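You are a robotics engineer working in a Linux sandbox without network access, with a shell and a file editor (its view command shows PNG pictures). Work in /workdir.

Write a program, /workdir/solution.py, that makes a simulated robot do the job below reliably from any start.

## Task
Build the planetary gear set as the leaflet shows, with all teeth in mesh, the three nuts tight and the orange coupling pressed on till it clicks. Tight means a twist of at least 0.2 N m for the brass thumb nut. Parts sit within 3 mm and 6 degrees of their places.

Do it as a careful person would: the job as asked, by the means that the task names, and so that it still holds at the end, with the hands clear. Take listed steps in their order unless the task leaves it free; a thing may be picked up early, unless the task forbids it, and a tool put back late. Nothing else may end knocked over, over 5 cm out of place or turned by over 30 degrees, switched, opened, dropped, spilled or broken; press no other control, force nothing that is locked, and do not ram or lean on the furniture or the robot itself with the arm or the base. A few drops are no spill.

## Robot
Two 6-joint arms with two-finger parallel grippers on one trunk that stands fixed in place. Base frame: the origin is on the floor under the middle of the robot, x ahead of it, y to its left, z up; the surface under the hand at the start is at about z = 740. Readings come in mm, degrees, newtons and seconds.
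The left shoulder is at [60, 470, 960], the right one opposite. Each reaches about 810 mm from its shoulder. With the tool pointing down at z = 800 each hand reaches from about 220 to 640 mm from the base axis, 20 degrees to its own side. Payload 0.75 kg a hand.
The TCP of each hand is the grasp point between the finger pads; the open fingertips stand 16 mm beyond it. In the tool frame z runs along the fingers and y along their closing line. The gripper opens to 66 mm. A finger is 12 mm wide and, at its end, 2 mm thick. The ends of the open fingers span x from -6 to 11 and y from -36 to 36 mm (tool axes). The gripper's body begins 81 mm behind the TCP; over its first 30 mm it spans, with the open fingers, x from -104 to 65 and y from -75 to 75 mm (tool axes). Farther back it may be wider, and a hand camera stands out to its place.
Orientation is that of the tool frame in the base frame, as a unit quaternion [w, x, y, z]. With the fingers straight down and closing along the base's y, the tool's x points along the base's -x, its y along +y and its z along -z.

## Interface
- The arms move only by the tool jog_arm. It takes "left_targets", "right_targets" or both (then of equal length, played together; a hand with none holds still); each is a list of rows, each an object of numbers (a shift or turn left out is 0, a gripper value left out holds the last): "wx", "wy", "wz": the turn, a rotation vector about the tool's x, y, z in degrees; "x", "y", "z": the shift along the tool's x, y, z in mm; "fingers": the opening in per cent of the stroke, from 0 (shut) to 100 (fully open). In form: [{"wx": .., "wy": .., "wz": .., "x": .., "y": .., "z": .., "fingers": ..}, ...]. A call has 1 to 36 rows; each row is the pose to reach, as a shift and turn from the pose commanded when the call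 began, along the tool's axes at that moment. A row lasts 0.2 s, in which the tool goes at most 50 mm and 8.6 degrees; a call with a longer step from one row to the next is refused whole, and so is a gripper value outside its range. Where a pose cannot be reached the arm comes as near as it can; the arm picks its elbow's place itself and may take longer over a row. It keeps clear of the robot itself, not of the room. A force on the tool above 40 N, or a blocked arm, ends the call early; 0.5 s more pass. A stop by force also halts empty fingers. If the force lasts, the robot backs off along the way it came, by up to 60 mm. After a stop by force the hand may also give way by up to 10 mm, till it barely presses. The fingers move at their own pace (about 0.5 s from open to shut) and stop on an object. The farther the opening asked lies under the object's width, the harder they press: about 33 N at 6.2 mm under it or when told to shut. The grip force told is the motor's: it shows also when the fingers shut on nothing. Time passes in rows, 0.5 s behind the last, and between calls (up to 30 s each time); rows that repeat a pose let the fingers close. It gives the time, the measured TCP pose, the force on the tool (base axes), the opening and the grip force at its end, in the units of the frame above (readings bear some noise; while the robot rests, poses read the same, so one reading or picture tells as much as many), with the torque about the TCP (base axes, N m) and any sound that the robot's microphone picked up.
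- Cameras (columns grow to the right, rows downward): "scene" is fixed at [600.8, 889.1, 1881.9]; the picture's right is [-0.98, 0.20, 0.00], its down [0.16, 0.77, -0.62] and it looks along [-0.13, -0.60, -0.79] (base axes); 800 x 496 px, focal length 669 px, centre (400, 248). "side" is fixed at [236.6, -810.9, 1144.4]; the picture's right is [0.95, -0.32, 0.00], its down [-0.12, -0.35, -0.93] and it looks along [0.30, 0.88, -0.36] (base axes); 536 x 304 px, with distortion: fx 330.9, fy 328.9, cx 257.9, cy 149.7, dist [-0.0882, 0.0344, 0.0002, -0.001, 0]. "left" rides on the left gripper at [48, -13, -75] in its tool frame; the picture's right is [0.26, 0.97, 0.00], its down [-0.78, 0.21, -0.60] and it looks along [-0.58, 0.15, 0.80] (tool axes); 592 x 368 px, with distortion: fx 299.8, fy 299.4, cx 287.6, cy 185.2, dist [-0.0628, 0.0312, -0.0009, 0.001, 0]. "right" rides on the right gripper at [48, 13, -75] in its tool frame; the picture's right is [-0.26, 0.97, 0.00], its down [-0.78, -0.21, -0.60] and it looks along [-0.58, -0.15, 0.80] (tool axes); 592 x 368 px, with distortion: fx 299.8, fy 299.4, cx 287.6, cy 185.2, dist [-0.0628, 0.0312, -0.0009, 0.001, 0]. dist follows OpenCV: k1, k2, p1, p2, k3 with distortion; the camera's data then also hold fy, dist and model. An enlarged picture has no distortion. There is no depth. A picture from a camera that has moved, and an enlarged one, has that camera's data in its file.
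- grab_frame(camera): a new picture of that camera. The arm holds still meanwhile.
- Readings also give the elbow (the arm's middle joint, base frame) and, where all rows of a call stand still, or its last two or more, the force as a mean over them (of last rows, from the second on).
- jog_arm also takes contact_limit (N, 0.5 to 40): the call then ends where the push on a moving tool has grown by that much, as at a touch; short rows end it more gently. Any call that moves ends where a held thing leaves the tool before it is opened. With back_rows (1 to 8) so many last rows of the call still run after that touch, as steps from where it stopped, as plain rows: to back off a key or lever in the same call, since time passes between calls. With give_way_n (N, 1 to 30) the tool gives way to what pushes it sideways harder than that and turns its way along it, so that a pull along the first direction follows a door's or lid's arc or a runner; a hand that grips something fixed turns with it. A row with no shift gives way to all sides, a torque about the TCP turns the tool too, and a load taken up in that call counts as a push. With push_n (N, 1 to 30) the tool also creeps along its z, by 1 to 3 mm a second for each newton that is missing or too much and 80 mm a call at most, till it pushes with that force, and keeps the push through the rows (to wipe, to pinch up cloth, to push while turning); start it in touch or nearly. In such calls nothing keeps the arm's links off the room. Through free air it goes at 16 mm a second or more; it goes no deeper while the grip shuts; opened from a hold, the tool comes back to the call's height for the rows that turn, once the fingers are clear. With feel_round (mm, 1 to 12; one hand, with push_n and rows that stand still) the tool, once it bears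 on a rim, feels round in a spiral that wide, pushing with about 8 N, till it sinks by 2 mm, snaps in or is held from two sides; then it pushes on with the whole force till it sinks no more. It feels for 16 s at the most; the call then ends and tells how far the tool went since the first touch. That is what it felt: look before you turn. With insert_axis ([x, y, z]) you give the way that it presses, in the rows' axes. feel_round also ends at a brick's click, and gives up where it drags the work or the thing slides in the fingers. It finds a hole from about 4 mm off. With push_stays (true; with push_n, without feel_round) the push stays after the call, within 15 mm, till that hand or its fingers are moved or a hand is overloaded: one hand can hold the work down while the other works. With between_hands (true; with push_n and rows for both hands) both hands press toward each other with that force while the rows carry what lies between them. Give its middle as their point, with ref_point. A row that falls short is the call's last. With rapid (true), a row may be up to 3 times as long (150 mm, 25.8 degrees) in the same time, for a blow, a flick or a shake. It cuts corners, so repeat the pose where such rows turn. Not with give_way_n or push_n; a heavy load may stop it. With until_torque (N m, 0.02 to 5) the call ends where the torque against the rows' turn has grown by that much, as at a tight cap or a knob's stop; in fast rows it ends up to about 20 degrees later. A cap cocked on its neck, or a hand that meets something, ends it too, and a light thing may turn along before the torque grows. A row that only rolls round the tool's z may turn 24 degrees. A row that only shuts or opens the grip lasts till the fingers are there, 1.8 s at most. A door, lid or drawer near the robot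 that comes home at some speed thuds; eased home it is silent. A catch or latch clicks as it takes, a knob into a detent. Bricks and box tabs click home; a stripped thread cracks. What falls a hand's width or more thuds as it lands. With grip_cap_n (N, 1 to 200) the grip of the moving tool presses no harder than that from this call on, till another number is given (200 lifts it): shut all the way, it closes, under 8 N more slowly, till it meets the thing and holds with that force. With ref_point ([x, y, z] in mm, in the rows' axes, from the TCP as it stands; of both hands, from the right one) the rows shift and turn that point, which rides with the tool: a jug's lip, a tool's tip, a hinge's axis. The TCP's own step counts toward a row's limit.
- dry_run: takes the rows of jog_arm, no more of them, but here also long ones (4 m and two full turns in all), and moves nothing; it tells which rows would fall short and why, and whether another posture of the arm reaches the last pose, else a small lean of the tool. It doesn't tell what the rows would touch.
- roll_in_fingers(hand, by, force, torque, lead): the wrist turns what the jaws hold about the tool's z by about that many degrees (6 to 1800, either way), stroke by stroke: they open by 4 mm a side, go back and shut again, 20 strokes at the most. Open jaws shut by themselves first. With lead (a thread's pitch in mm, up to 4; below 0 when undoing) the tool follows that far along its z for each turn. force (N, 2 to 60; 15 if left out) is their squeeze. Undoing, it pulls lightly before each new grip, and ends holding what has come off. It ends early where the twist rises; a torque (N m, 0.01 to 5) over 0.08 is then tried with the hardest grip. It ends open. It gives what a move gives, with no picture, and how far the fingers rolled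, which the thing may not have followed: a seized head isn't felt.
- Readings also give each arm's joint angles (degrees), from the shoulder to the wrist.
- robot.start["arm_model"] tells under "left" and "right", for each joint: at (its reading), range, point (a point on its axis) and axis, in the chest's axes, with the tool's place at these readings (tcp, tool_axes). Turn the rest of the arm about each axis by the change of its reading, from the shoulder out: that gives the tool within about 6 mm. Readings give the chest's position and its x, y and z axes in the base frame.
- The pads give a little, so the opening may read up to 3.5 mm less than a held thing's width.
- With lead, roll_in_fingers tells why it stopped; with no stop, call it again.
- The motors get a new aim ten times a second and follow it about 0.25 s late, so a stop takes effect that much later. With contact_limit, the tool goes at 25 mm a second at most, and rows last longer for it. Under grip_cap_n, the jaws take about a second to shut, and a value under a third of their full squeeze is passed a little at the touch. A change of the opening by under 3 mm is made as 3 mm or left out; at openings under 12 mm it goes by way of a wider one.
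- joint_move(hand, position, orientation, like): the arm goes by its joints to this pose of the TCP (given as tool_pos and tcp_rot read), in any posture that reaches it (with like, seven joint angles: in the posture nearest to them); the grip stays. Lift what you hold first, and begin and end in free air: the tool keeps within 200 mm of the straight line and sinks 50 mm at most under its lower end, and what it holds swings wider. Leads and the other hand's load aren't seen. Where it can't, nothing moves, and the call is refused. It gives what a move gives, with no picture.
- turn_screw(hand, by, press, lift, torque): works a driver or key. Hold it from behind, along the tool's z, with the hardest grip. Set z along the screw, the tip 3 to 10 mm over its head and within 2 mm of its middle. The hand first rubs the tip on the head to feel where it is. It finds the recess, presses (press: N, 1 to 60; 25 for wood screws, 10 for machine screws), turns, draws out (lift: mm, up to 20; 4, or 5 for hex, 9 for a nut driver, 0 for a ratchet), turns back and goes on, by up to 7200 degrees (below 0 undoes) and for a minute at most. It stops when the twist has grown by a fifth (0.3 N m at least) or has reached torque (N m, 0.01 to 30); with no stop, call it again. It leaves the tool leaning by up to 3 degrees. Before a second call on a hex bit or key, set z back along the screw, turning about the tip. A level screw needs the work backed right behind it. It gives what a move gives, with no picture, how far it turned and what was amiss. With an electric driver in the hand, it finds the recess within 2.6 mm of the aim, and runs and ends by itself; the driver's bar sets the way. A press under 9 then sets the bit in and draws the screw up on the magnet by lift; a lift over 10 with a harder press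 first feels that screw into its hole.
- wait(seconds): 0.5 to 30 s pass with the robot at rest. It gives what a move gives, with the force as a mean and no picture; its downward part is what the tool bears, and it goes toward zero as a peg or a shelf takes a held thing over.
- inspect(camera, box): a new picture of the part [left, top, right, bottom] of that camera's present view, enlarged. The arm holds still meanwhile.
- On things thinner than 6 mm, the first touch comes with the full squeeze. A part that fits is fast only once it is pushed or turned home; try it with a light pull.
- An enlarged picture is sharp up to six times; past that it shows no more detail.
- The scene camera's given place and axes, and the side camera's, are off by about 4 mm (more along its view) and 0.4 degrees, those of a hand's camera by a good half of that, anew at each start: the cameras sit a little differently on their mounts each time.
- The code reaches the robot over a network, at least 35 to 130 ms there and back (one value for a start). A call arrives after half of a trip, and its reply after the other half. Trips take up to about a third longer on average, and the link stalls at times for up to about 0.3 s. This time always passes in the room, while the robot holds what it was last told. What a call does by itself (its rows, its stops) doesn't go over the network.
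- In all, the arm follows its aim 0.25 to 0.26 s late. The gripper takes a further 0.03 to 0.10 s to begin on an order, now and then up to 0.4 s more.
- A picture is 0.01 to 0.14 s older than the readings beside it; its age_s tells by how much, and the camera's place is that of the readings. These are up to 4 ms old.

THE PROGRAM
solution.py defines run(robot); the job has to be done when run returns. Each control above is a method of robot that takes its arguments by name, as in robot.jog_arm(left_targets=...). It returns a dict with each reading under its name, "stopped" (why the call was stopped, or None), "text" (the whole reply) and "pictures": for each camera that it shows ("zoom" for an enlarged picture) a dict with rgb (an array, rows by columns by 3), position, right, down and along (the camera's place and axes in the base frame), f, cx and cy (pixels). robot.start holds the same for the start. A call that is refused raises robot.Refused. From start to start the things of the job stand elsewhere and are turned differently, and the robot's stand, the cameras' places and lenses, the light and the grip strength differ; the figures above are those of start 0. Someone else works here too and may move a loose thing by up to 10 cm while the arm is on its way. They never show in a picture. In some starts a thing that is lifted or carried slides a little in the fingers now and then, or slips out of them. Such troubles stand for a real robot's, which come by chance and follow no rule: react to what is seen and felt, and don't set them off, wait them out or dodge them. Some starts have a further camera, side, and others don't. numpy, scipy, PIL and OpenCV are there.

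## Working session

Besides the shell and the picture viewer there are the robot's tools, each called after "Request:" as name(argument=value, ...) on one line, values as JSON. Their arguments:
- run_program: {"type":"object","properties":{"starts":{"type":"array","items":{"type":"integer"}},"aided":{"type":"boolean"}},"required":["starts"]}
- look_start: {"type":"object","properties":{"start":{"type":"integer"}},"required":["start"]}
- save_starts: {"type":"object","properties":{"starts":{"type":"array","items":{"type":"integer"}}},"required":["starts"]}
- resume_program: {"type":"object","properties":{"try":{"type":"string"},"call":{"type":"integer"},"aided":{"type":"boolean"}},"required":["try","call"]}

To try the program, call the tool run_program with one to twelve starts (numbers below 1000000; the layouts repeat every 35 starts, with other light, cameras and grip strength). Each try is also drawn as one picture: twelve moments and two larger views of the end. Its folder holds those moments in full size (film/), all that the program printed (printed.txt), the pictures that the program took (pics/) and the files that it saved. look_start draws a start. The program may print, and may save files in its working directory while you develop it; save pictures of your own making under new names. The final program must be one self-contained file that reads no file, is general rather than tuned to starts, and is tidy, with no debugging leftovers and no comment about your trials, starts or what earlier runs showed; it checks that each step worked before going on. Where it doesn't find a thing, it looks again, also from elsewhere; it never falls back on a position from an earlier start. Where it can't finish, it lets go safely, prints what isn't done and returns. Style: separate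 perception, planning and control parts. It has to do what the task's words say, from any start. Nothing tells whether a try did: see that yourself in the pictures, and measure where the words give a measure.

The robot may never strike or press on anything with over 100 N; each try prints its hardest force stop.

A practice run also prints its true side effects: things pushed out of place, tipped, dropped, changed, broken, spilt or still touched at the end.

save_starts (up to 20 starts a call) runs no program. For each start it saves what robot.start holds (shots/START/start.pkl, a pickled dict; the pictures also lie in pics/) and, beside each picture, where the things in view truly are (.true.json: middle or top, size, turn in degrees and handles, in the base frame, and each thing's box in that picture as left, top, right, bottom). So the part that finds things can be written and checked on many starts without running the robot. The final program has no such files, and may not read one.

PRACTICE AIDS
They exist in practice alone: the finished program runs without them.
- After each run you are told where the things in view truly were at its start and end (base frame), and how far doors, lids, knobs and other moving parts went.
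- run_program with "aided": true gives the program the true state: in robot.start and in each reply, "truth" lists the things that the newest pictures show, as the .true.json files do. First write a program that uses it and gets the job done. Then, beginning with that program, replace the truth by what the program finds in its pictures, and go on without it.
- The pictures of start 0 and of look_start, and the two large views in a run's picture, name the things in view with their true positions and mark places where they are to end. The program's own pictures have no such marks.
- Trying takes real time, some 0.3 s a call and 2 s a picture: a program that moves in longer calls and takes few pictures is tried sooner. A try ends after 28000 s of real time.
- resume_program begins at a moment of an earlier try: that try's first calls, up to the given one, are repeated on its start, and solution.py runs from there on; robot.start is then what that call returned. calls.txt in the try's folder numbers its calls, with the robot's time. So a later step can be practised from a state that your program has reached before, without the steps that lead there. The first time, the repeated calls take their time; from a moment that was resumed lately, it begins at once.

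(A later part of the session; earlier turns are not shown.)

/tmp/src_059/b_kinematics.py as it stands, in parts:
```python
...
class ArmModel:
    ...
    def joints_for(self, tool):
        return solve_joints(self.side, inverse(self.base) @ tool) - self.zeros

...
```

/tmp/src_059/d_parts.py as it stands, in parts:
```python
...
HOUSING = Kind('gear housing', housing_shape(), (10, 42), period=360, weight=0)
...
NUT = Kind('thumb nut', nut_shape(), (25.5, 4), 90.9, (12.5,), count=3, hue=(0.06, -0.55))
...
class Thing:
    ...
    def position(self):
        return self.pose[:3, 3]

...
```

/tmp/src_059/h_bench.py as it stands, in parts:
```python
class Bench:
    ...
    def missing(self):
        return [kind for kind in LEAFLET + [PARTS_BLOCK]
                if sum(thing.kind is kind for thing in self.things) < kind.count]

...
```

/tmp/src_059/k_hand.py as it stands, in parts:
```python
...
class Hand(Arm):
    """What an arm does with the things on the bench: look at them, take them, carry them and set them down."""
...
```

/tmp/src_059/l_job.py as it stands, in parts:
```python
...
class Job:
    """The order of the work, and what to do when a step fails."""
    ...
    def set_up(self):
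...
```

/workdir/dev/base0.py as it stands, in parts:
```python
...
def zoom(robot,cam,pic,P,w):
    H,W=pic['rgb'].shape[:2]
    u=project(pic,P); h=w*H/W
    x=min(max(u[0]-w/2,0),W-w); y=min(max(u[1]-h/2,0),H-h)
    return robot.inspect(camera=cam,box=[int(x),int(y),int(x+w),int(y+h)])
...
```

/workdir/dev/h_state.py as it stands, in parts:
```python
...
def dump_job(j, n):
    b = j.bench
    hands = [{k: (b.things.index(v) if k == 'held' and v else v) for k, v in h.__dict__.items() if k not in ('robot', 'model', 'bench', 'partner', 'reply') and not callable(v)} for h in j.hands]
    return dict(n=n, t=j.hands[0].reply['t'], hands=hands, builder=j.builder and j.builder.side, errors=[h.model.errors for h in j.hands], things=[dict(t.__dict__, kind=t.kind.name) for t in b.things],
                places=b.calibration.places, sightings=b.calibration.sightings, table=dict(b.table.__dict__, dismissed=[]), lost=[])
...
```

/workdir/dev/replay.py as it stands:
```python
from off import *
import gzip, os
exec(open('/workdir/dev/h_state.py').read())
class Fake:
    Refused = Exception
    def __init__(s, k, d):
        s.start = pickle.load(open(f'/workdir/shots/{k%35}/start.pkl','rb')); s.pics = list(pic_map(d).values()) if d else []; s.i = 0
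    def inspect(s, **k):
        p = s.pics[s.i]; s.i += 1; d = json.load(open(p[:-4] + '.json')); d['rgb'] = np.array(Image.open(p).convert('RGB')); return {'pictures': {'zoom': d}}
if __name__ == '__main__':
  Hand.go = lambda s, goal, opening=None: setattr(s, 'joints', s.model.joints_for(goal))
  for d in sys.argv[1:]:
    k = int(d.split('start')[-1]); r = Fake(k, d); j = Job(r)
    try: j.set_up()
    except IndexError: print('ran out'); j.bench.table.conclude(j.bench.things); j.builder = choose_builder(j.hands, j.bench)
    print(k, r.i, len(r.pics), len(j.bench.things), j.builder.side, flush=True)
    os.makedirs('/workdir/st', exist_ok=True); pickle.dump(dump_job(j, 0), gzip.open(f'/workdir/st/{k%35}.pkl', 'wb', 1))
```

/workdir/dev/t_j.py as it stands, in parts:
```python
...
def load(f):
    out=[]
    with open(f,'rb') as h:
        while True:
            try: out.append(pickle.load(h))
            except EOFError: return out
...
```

View /workdir/runs/061_start174/film.png

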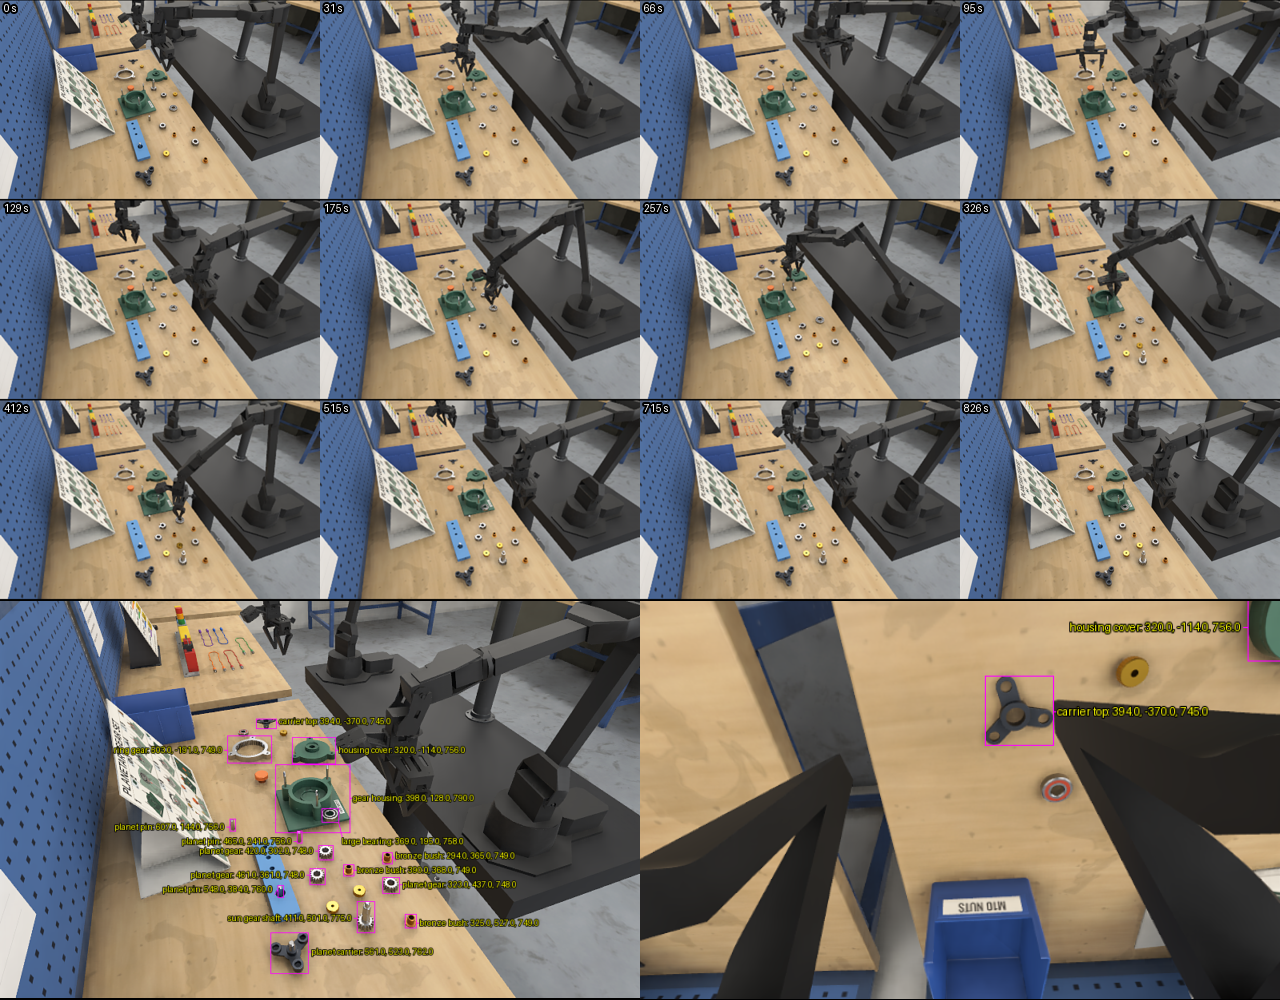

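View /workdir/runs/061_start172/film.png

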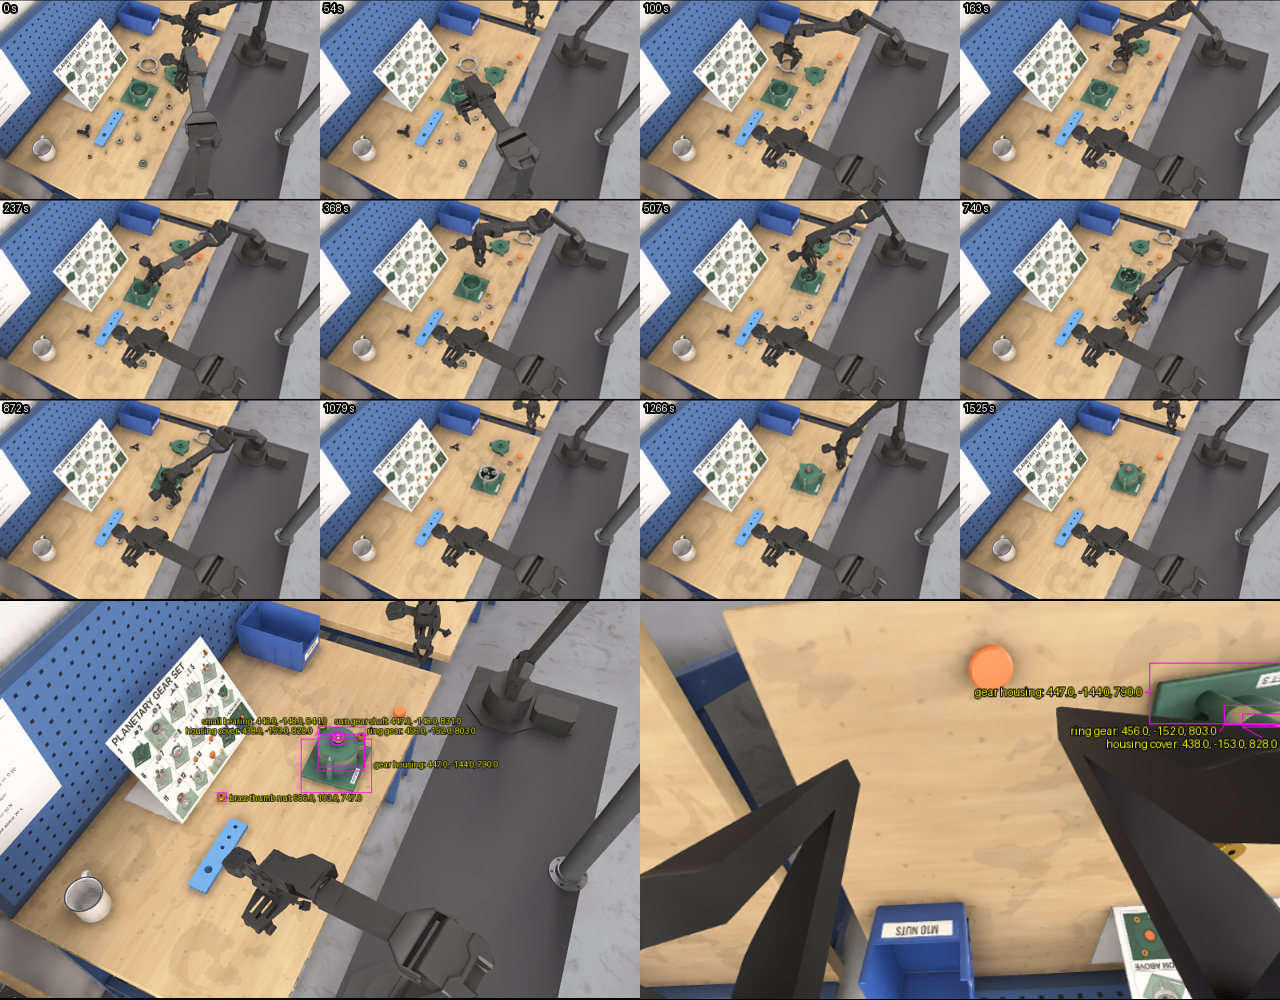

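Request:
save_starts(starts=[172,174,196])

```text
shots/172: start.pkl, pics/000_scene.true.json, pics/000_right.true.json, pics/000_left.true.json, pics/000_side.true.json
shots/174: start.pkl, pics/000_scene.true.json, pics/000_right.true.json, pics/000_left.true.json, pics/000_side.true.json
shots/196: start.pkl, pics/000_scene.true.json, pics/000_right.true.json, pics/000_left.true.json, pics/000_side.true.json
```

```bash
cd /workdir; ls src; cat src/i_*.py | head -420
```

```text
a_geometry.py
b_kinematics.py
c_shape.py
d_parts.py
e_fit.py
f_calib.py
g_find.py
h_bench.py
i_plan.py
j_arm.py
k_hand.py
l_job.py


# ======================================================================== planning

Grasp = collections.namedtuple('Grasp', 'cost heading lean side')
Plan = collections.namedtuple('Plan', 'cost action arm thing grasp goal blockers ground', defaults=((), None))
LEANS = (0, 6, 12, 18, 24, 30, 36, 41, 44, 47, 50, 53)
MOST_LOAD = 11.3                                    # N m; the shoulder lifts little more than this
TIGHTNESS = {7.0: 0.0, 4.0: 0.3, 2.0: 1.2, 0.7: 4.0, 0.0: math.inf}
WALLS = {HOUSING: 51.0, RING: 49.9}                 # what is too wide for the gripper is taken by its wall
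EXTRA_MOVE = 3.0                                    # the cost of carrying a part once more
BUILT = np.vstack([kind.shape.crown[::3] + UP * kind.seat for kind in (HOUSING, COVER, SUN)]
                  + [NUT.shape.crown[::2] + [*stud, NUT.seat] for stud in STUDS])       # the finished set's outline


def cheapest(plans):
    return min((plan for plan in plans if plan and plan.cost < math.inf), key=lambda plan: plan.cost, default=None)


def reach_of(side, point):
    return np.linalg.norm((point - SHOULDERS[side])[..., :2], axis=-1)


def viewpoint(model, point, distance, lean=0.0, swing=0.0, roll=0.0, bank=0.0):
    """A pose of the tool, as near to the wish as the arm allows, whose camera sees a point over the fingertips."""
    heading = bearing_of(point - SHOULDERS[model.side])
    for farther, more, share in itertools.product((0, 40, 80, 140), range(0, 48 - int(lean), 4), (1.0, 0.7, 0.4)):
        slant = about_x(bank * share) @ about_y(-lean - more)
        rotation = about_z(heading + swing * share) @ slant @ DOWN @ about_z(roll * share)
        eye = point - rotation @ unit([-0.36, 0, 0.93]) * (distance + farther)
        tool = pose(rotation, eye - rotation @ MOUNTS[model.side][:3, 3])
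        if model.reaches(tool) and model.joints_for(tool)[2] > 26 and tool[2, 3] > TABLE + 115 and tool[0, 3] < 590:
            return tool
    return None


def survey_views(model, distance):
    """Poses from which an arm's camera looks down on its share of the table."""
    sign = np.sign(SHOULDERS[model.side][1])
    aims = [SHOULDERS[model.side] * [1, 1, 0] + polar(radius, sign * angle, TABLE)
            for radius in range(300, 800, 70) for angle in range(-70, 21, 10)]
    views = [viewpoint(model, aim, distance, -12, swing) for aim in aims if aim[0] > 250 for swing in (-35, 0, 35)]
    return [view for view in views if view is not None]


def grasp_pose(kind, placed, heading, lean, side=0):
    """The tool's pose that holds a part at this pose; side tells which side of a wide part's wall is held."""
    rotation, slant, pinch, tips = leaning(heading, lean), math.radians(lean), Gripper.PINCH, kind.grip[1]
    droop = 3 * math.cos(slant) + 5 * math.sin(slant)                  # of the fingertips' corner under the pinch
    if Thing(kind, placed).toppled:
        spot = np.maximum(apply(placed, UP * (tips + 5.5)), [-math.inf, -math.inf, TABLE + 1.5 + droop])
        return pose(rotation, spot - rotation @ pinch)
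    if kind is NUT:                                 # it is turned on the wrist's axis, and carried by its upper half
        pinch, tips = (pinch, tips + lean / 8.5) if lean else (pinch * [0, 1, 1], tips)
    spot = polar(side * WALLS.get(kind, 0), heading + 90, tips + droop)
    tilt = aligning(UP, placed[:3, 2])
    return pose(tilt @ rotation, placed[:3, 3] + tilt @ (spot - rotation @ pinch))


def strain(model, tool, rise, weight):
    """How awkward it is for an arm to take a weight up and down by rise over this pose."""
    poses = tool, shifted(tool, UP * rise)
    if not all(model.reaches(each) for each in poses):
        return math.inf
    joints = np.array([model.joints_for(each) for each in poses])
    load = max(shoulder_load(model.side, each, weight) for each in joints)
    if load > MOST_LOAD:
        return math.inf
    return ((max(0.0, load - MOST_LOAD + 0.9) / 0.5) ** 2 + (max(0.0, 40 - joints[:, 2].min()) / 11) ** 2
            + (joints[0, 5] / 70) ** 2 + max(0.0, 30 - joints[:, 4].min()) / 10)


def grasp_cost(model, kind, placed, grasp, rise, spare, obstacles, weight):
    tool = grasp_pose(kind, placed, *grasp[1:])
    cost = strain(model, tool, rise, weight)
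    if cost < math.inf:
        cost += TIGHTNESS[Gripper(min(kind.grip[0] + spare, STROKE)).clearance(tool, obstacles)]
    return cost


def obstacles_round(bench, thing, placed, turning=False):
    """What the gripper must miss when it holds a thing at this pose, with what stands out on that thing itself."""
    points = np.vstack([bench.obstacles(thing), bench.table.clutter])
    points = points[np.linalg.norm(points[:, :2] - placed[:2, 3], axis=1) < 200]
    if (thing.kind in WALLS or thing.toppled) and not turning:
        crown, held = thing.kind.shape.crown, WALLS.get(thing.kind, 0) + thing.kind.grip[0] / 2
        stands_out = np.linalg.norm(crown[:, :2], axis=1) > held + 1 + 4 * thing.toppled
        points = np.vstack([points, apply(placed, crown[stands_out])])
    return points


def blindness(thing, heading):
    """The cost of not seeing how the cover is turned: only an ear that shows between the fingers tells that."""
    aside = wrap(heading - yaw_of(thing.pose) - bearing_of(STUDS[0]), COVER.period)
    return (aside / 22) ** 2 if thing.kind is COVER else 0.0


def grasps(model, thing, lean, obstacles, weight):
    """The ways to take a thing with this lean, best first."""
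    ahead, wide = bearing_of(thing.position - SHOULDERS[model.side]), thing.kind in WALLS
    angles = np.arange(-105, 106, 7.5 if wide else 15)
    if thing.toppled and tilt_of(thing.pose) < 170:  # the fingers must close across its axis
        angles = wrap(bearing_of(thing.pose[:3, 2]) - ahead + np.array([0, 180]))
    ways = [Grasp(0.0, ahead + angle, lean, side) for angle in angles for side in ((1, -1) if wide else (0,))]

    def cost(way):
        failed = sum(side == model.side and abs(wrap(heading - way.heading)) < 12 for side, heading in thing.failures)
        return (lean / 8 + 0.7 * failed + blindness(thing, way.heading)
                + grasp_cost(model, thing.kind, thing.pose, way, 20, 12, obstacles, weight))

    return sorted(way for way in (way._replace(cost=cost(way)) for way in ways) if way.cost < math.inf)


def plan_move(arms, bench, thing, goals, mounting, leans=LEANS):
    """The best way for one of the arms to take a thing and set it at one of the goals; None if there is none."""
    kind, best = thing.kind, Plan(math.inf, 'mount' if mounting else 'carry', None, thing, None, None)
    rise = kind.catches[0] + 5 if mounting else 25
    here = obstacles_round(bench, thing, thing.pose)
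    there = [obstacles_round(bench, thing, goal, not mounting) for goal in goals]
    for lean, arm in itertools.product(leans, arms):
        reach = max(reach_of(arm.side, thing.position), min(reach_of(arm.side, goal[:3, 3]) for goal in goals))
        if lean / 8 >= best.cost or reach > 810:
            continue
        takes = grasps(arm.model, thing, lean, here, kind.weight)
        for goal, obstacles in zip(goals, there) if takes else ():
            ahead = bearing_of(goal[:3, 3] - SHOULDERS[arm.side])
            coarseness = mounting * (max(0.0, reach_of(arm.side, goal[:3, 3]) - 575) / 25) ** 2     # of a stretched arm
            if kind.period and mounting:
                swing = yaw_of(goal) - yaw_of(thing.pose)
                options = [(take, ahead + wrap(take.heading + swing - ahead, kind.period) + extra)
                           for take in takes for extra in (0, -kind.period, kind.period)]
            else:
                options = [(takes[0], ahead + angle) for angle in range(-105, 106, 15)]
            for take, heading in options:
                cost = take.cost + coarseness
                if cost < best.cost and abs(heading - ahead) < 110:
                    give = take._replace(heading=heading)
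                    cost += grasp_cost(arm.model, kind, goal, give, rise, 6, obstacles, kind.weight)
                    if cost < best.cost:
                        placed = upright(goal[:3, 3], yaw_of(thing.pose) + heading - take.heading)
                        best = best._replace(cost=cost, arm=arm, grasp=take, goal=placed)
    return cheapest([best])


def plan_mounting(arms, bench, thing):
    """The best way to take a part straight to its place."""
    return plan_move(arms, bench, thing, bench.slots(thing.kind), True, (0,) if thing.kind is NUT else LEANS)


def price_of(blockers):
    return sum(EXTRA_MOVE * max(1.0, blocker.kind.weight / 2) for blocker in blockers)


def with_blockers(plan, movable, *later):
    """The plan with those of the movable parts that are in its way or in that of the later plans."""
    moves, kind = [plan, *later], plan.thing.kind
    tools = [grasp_pose(kind, move.thing.pose, *move.grasp[1:]) for move in moves]
    tools += [move.goal @ inverse(move.thing.pose) @ tool for move, tool in zip(moves, tools)]
    gripper, landing = Gripper(min(kind.grip[0] + 12, STROKE)), apply(plan.goal, kind.shape.crown)
    blockers = [other for other in movable if min(gripper.clearance(tool, other.crown) for tool in tools) < 2
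                or plan.action == 'carry' and gaps_to(landing, other.crown).min() < 10]
    swept = np.vstack([apply(tool, Gripper.UNDERSIDE * share) for tool in tools for share in np.linspace(0.2, 1, 5)])
    tallest = max([other.kind.height for other in blockers], default=0)
    ground = np.vstack([landing, swept[swept[:, 2] < TABLE + 25 + tallest]])
    return plan._replace(cost=plan.cost + price_of(blockers), blockers=blockers, ground=ground)


def free_spots(bench, thing, costs_of, count, keep_off=()):
    """A few places on the table, well apart, with room for this thing and the fingers; the cheapest first."""
    radius = 0.8 * thing.kind.radius if thing.kind.period else thing.kind.radius
    spots = TableMap.CELLS[::2, ::2][bench.table.room[::2, ::2] > min(0.6 * radius + 24, 47)]
    middles = [other.position for other in bench.things if other is not thing]
    taken = np.vstack([bench.obstacles(thing), bench.table.clutter, middles, *keep_off])
    gaps = cKDTree(taken[:, :2]).query(spots[:, :2])[0] - thing.kind.radius
    cramped = (np.maximum(0, 45 - gaps) / 18) ** 2 + (np.maximum(0, 285 - spots[:, 0]) / 22) ** 2
    costs = np.where((gaps > 10) & (spots[:, 0] > 245), costs_of(spots) + cramped, math.inf)
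    chosen = []
    while len(chosen) < count and len(spots) and costs.min() < math.inf:
        chosen.append(spots[costs.argmin()])
        costs[np.linalg.norm(spots - chosen[-1], axis=1) < 30] = math.inf
    return chosen


def stretch(side, kind, points):
    """A rough cost of handling a kind of part at these points."""
    reach = reach_of(side, points)
    return (np.maximum(0, reach - 570 + 18 * kind.weight) / 35) ** 2 + (np.maximum(0, 300 - reach) / 35) ** 2


def plan_relay(arms, builder, bench, thing, movable=()):
    """The best way to bring a part to where the builder takes it well; the movable parts may have to make way."""
    others = [other for other in bench.things if other is not thing and other not in movable]
    cleared, plans = bench.imagine(others + [thing]), []
    for arm in [arm for arm in arms if reach_of(arm.side, thing.position) < 810]:
        def costs_of(spots):
            least = min(reach_of(arm.side, thing.position) - 120, 640)
            crowding = sum(price_of([other]) * (np.linalg.norm(spots - other.position, axis=1)
                                                < other.kind.radius + thing.kind.radius + 15) for other in movable)
            return (stretch(builder.side, thing.kind, spots) + stretch(arm.side, thing.kind, spots) + crowding
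                    + (np.maximum(0, least - reach_of(arm.side, spots)) / 60) ** 2)

        for spot in free_spots(cleared, thing, costs_of, 4):
            first = plan_move([arm], cleared, thing, [upright(spot)], False)
            moved = first and Thing(thing.kind, first.goal)
            if second := first and plan_mounting([builder], bench.imagine(others + [moved]), moved):
                plans.append(with_blockers(first._replace(cost=first.cost + second.cost + EXTRA_MOVE), movable, second))
    return cheapest(plans)


def handover_spots(builder, bench):
    """The places at which both arms can lift the ring gear, if it is on the other arm's side."""
    spots = TableMap.CELLS[::2, ::2][bench.table.room[::2, ::2] > 55]
    needed = any(ring.position[1] * SHOULDERS[builder.side][1] < 0 for ring in bench.loose(RING))
    return spots[needed & (np.maximum(reach_of('left', spots), reach_of('right', spots)) < 575)]


def handover_cost(gaps):
    """The cost of leaving only these gaps round the places at which the ring gear can be handed over."""
    return (np.maximum(0, RING.radius + 24 - gaps.max(-1)) / 5) ** 2 if gaps.size else 0.0


def plan_clearing(arms, builder, bench, thing, ground):
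    """The best way to carry a part off some ground."""
    plans, handovers = [], handover_spots(builder, bench)
    for arm in [arm for arm in arms if reach_of(arm.side, thing.position) < 810]:
        def costs_of(spots):
            gaps = np.linalg.norm(spots[:, None] - handovers, axis=2) - thing.kind.radius
            crowding = handover_cost(np.minimum(gaps, gaps_to(bench.housing.crown, handovers)))
            return (stretch(arm.side, thing.kind, spots) + np.linalg.norm(spots - thing.position, axis=1) / 400
                    + np.minimum(stretch(builder.side, thing.kind, spots), EXTRA_MOVE)
                    + np.minimum(crowding, 2 * EXTRA_MOVE) * (thing.kind is not RING))

        for spot in free_spots(bench, thing, costs_of, 3, [ground, [thing.position]]):
            if plan := plan_move([arm], bench, thing, [upright(spot)], False):
                plans.append(plan._replace(cost=plan.cost + costs_of(spot[None])[0]))
    return cheapest(plans)


def resting_place(model, bench, thing, hold, rotation):
    """A free place on the table, and its cost, for the part in an arm's fingers to rest tilted like this."""
    def costs_of(spots):
        return stretch(model.side, thing.kind, spots) + np.linalg.norm(spots - thing.position, axis=1) / 200

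    def cost(placed):
        tool = placed @ inverse(hold)
        total = strain(model, tool, 25, kind.weight) + costs_of(placed[None, :3, 3])[0]
        if total == math.inf:
            return total
        obstacles = obstacles_round(bench, thing, placed, turning=True)
        if tilt_of(placed) > 60:                    # it has yet to be turned up from there
            later = Grasp(0.0, bearing_of(-placed[:3, 2]), 47, 0)
            total += min(grasp_cost(model, kind, placed, later, 20, 20, obstacles, kind.weight), 20)
        return total + TIGHTNESS[Gripper(kind.grip[0] + 10).clearance(tool, obstacles)]

    kind, spots = thing.kind, free_spots(bench, thing, costs_of, 10)
    places = [kind.resting(about_z(yaw) @ rotation, spot) for spot in spots for yaw in range(0, 360, 15)]
    return min(((cost(place), place) for place in places), key=lambda choice: choice[0], default=(math.inf, None))


def plan_righting(arms, bench, thing):
    """The best way to turn a toppled part up by a quarter turn at most, or else to lay it where that can be done."""
    obstacles, tilt, plans = obstacles_round(bench, thing, thing.pose), tilt_of(thing.pose), []
    for arm, lean in itertools.product(arms, LEANS):
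        takes = grasps(arm.model, thing, lean, obstacles, thing.kind.weight)[:2]
        for take, way in itertools.product(takes, (1, -1, 0)):
            swing = way * min(tilt, 90.0)
            rotation = turn(polar(swing, take.heading + 90)) @ thing.pose[:3, :3]
            cost = take.cost + tilt_of(rotation) / 4
            least = min((plan.cost for plan in plans), default=math.inf)
            if abs(lean - swing) < 55 and tilt_of(rotation) < tilt + 1 and cost < least:
                hold = inverse(grasp_pose(thing.kind, thing.pose, *take[1:])) @ thing.pose
                extra, goal = resting_place(arm.model, bench, thing, hold, rotation)
                plans.append(Plan(cost + extra, 'carry', arm, thing, take, goal))
    return cheapest(plans)


def plan_reseating(arm, bench, tipped):
    """The best way to take hold of the carrier at this pose; None if the planets cover its hub."""
    carrier = bench.mounted(CARRIER)[0]
    riders = [apply(tipped @ inverse(carrier.pose), thing.crown) for thing in bench.mounted(PIN, BUSH, PLANET)]
    obstacles, thing = np.vstack([bench.housing.crown, *riders]), Thing(CARRIER, tipped)
    return cheapest(Plan(take.cost + grasp_cost(arm.model, CARRIER, carrier.pose, take, 10, 6, obstacles, 0.0),
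                         'reseat', arm, thing, take, carrier.pose)
                    for lean in LEANS[:4] for take in grasps(arm.model, thing, lean, obstacles, CARRIER.weight))


def housing_cost(side, placed):
    """How badly the housing stands for the arm that is to build in it."""
    farthest = reach_of(side, apply(placed, [[*stud, 0] for stud in STUDS])).max()
    return math.inf if farthest > 582 else (max(0.0, farthest - 545) / 14) ** 2


def plan_drag(arm, bench, thing, cost_at, extra_cost):
    """The best way to draw a thing over the table toward an arm, with the parts that must make way first."""
    inward = bearing_of(SHOULDERS[arm.side] - thing.position)
    rim = thing.crown[ConvexHull(thing.crown[:, :2]).vertices]
    others = [(other, other.crown, gaps_to(rim, other.crown).min()) for other in bench.things if other is not thing
              and (not other.mounted or other is bench.housing) and other.gap_to(thing.position) < 420]
    around = obstacles_round(bench, thing, thing.pose)
    takes = [take for lean in LEANS for take in grasps(arm.model, thing, lean, around, 0.0)]
    plans = []
    for angle in range(-36, 37, 6) if takes else ():
        skews = [abs(wrap(take.heading + 90 * take.side - inward - angle)) * abs(take.side) for take in takes]
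        cost, skew, take = min((take.cost + (skew / extra_cost) ** 2, skew, take) for take, skew in zip(takes, skews))
        for distance in range(20, 250, 10):
            shift = polar(distance, inward + angle)
            goal = shifted(thing.pose, shift)
            if not arm.model.reaches(grasp_pose(thing.kind, goal, *take[1:])):
                break
            overhang = max(0.0, 45 - bench.table.room_at(apply(goal, 0.7 * thing.kind.bounds)).min()) / 15
            total = cost + cost_at(goal) + distance / 60 + (angle / 25) ** 2 + overhang ** 2
            if total == math.inf or overhang >= 3 or total > min((plan.cost for plan in plans), default=math.inf):
                continue
            margin, blockers = 9 + skew * thing.kind.radius / 400, []
            for other, crown, gap in others:
                passing, final = gaps_to(np.vstack([rim, rim + shift]), crown).min(), gaps_to(rim + shift, crown).min()
                if passing < min(margin, gap - 0.5) or other.kind in LEAFLET and final < min(margin + 8, gap):
                    blockers.append(other)
            if all(other in bench.movable() for other in blockers):
                widened = apply(thing.pose, thing.kind.shape.crown[::2] * (1 + margin / 55))
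                ground = np.vstack([widened + shift * share for share in np.linspace(0, 1, 5)])
                plans.append(Plan(total + price_of(blockers), 'drag', arm, thing, take, goal, blockers, ground))
    return cheapest(plans)


def ways_to_take(arms, bench, thing):
    """Poses of the tool that could take a part if the housing and the other parts were out of the way."""
    fixed = bench.imagine([other for other in bench.things if other.kind is PARTS_BLOCK])
    obstacles = obstacles_round(fixed, thing, thing.pose)
    return [grasp_pose(thing.kind, thing.pose, *way[1:]) for lean in LEANS for arm in arms
            for way in grasps(arm.model, thing, lean, obstacles, thing.kind.weight)]


def far_parts(arms, bench):
    """The parts near the housing that only a leaning hand reaches, each with the ways to take it."""
    return {thing: ways_to_take(arms, bench, thing) for thing in bench.loose()
            if thing.kind is not RING and thing.gap_to(bench.housing.position) < 260
            and min(reach_of(arm.side, thing.position) for arm in arms) > 590}


def shut_in(far, placed):
    """Those of the far parts that the gear set keeps the hands from, once it is built at this place."""
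    built = apply(placed, BUILT)
    return [thing for thing, tools in far.items()
            if tools and all(Gripper(thing.kind.grip[0] + 12).clearance(tool, built) < 4 for tool in tools)]


def plan_fetching(arms, builder, bench):
    """The best way to get a part from behind the housing while that can still be done."""
    return cheapest(plan_clearing(arms, builder, bench, thing, thing.crown)
                    for thing in shut_in(far_parts(arms, bench), bench.housing.pose) if not bench.in_housing(thing))


def plan_housing(arms, builder, bench):
    """What it takes to make an arm the builder: a drag of the housing, which may be none, and its cost."""
    def cost_at(placed):
        cost = housing_cost(builder.side, placed)
        if cost < math.inf:
            plate = apply(placed, HOUSING.shape.hulls[-1])
            cost += 15 * len(shut_in(far, placed)) + handover_cost(gaps_to(plate, handovers))
        return cost

    housing, handovers, far = bench.housing, handover_spots(builder, bench), far_parts(arms, bench)
    stay = Plan(cost_at(housing.pose), None, builder, housing, None, housing.pose)
    return cheapest([stay, plan_drag(builder, bench, housing, lambda goal: 2 + cost_at(goal), 22)])


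def choose_builder(arms, bench):
    def cost(arm):
        plan = plan_housing(arms, arm, bench)
        fetching = sum(min(stretch(arm.side, thing.kind, thing.position), EXTRA_MOVE) for thing in bench.loose())
        return fetching + (plan.cost if plan else 100 + reach_of(arm.side, bench.housing.position))

    return min(arms, key=cost)


def plan_slide(arms, builder, bench, thing):
    """The best way to draw a part that is too far to be lifted well toward one of the arms."""
    def cost_at(arm, goal):
        return stretch(arm.side, thing.kind, goal[:3, 3]) + 15 * (arm is not builder)

    if min(stretch(arm.side, thing.kind, thing.position) for arm in arms) < 5:
        return None
    return cheapest(plan_drag(arm, bench, thing, functools.partial(cost_at, arm), 60) for arm in arms)


def plan_rake(arms, bench, thing):
    """The best way to draw the carrier top nearer with a fingertip in one of its holes."""
    obstacles, plans = obstacles_round(bench, thing, thing.pose), []
    for arm, hole, lean in itertools.product(arms, PIN_HOLES, LEANS):
        handle = Thing(TOP_HOLE, thing.pose @ pose(position=[*hole, 0]))
        for take in grasps(arm.model, handle, lean, obstacles, 0.0):
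            goal = shifted(handle.pose, polar(-45, take.heading))
            cost = take.cost + grasp_cost(arm.model, TOP_HOLE, goal, take, 20, 12, obstacles, 0.0)
            ground = np.vstack([thing.crown, apply(goal, TOP_HOLE.bounds * 2)])
            blockers = [other for other in bench.things
                        if other is not thing and gaps_to(ground, other.crown).min() < 4]
            if all(other in bench.movable() for other in blockers):
                grasp = take._replace(side=hole)
                plans.append(Plan(cost + price_of(blockers), 'rake', arm, thing, grasp, goal, blockers, ground))
    return cheapest(plans)


def plan_part(arms, builder, bench, things):
    """The next step toward mounting one of these like parts; detours are weighed only if simpler ways are awkward."""
    plan = cheapest(plan_mounting(arms, bench, thing) for thing in things)
    things = [plan.thing] if plan else things
    if not plan and things[0].kind is RING and (slide := plan_slide(arms, builder, bench, things[0])):
        return slide
    if not plan or plan.cost > EXTRA_MOVE + 2:
        plan = cheapest([plan] + [plan_relay(arms, builder, bench, thing) for thing in things])
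    for thing in things if not plan or plan.cost > 3 * EXTRA_MOVE else ():
        movable = [other for other in bench.movable() if other is not thing]
        straight = plan_mounting(arms, bench.imagine([other for other in bench.things if other not in movable]), thing)
        plan = cheapest([plan, straight and with_blockers(straight, movable),
                         plan_relay(arms, builder, bench, thing, movable)])
    plan = plan or cheapest(plan_slide(arms, builder, bench, thing) for thing in things)
    return plan or (plan_rake(arms, bench, things[0]) if things[0].kind is CARRIER_TOP else None)
```

```bash
cd /workdir/dev; export OMP_NUM_THREADS=1; cat > t_su.py <<'EOF'
from replay import *
class F(Fake):
    def __init__(s,k,d):
        s.start=pickle.load(open(f'/workdir/shots/{k}/start.pkl','rb'))
        s.pics=sorted(glob.glob(d+'/pics/*zoom.png'),key=lambda f:int(f.split('/')[-1].split('_')[0])); s.i=0
Hand.go = lambda s, goal, opening=None: setattr(s, 'joints', s.model.joints_for(goal))
if __name__=='__main__':
  for k in sys.argv[1:]:
    r=F(k,f'/workdir/runs/061_start{k}'); j=Job(r); j.set_up()
    print(k,r.i,j.builder.side,[(t.kind.name,t.position[:2].round().tolist()) for t in j.bench.things if t.kind in (NUT,HOUSING)],j.bench.missing())
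    pickle.dump(dump_job(j,0),open(f'/tmp/j{k}.pkl','wb'))
EOF
(python t_su.py 172 174 > /tmp/a.txt 2>&1 &  python t_su.py 196 > /tmp/b.txt 2>&1; wait); cat /tmp/a.txt /tmp/b.txt
```

```text
172 51 right [('gear housing', [558.0, 9.0]), ('thumb nut', [505.0, 160.0]), ('thumb nut', [690.0, 105.0]), ('thumb nut', [408.0, -49.0])] []
174 69 left [('gear housing', [497.0, 103.0]), ('thumb nut', [457.0, 441.0]), ('thumb nut', [266.0, 97.0]), ('thumb nut', [366.0, -264.0])] []
196 61 left [('gear housing', [445.0, 94.0]), ('thumb nut', [307.0, 192.0]), ('thumb nut', [253.0, 43.0]), ('thumb nut', [180.0, -191.0])] []
```

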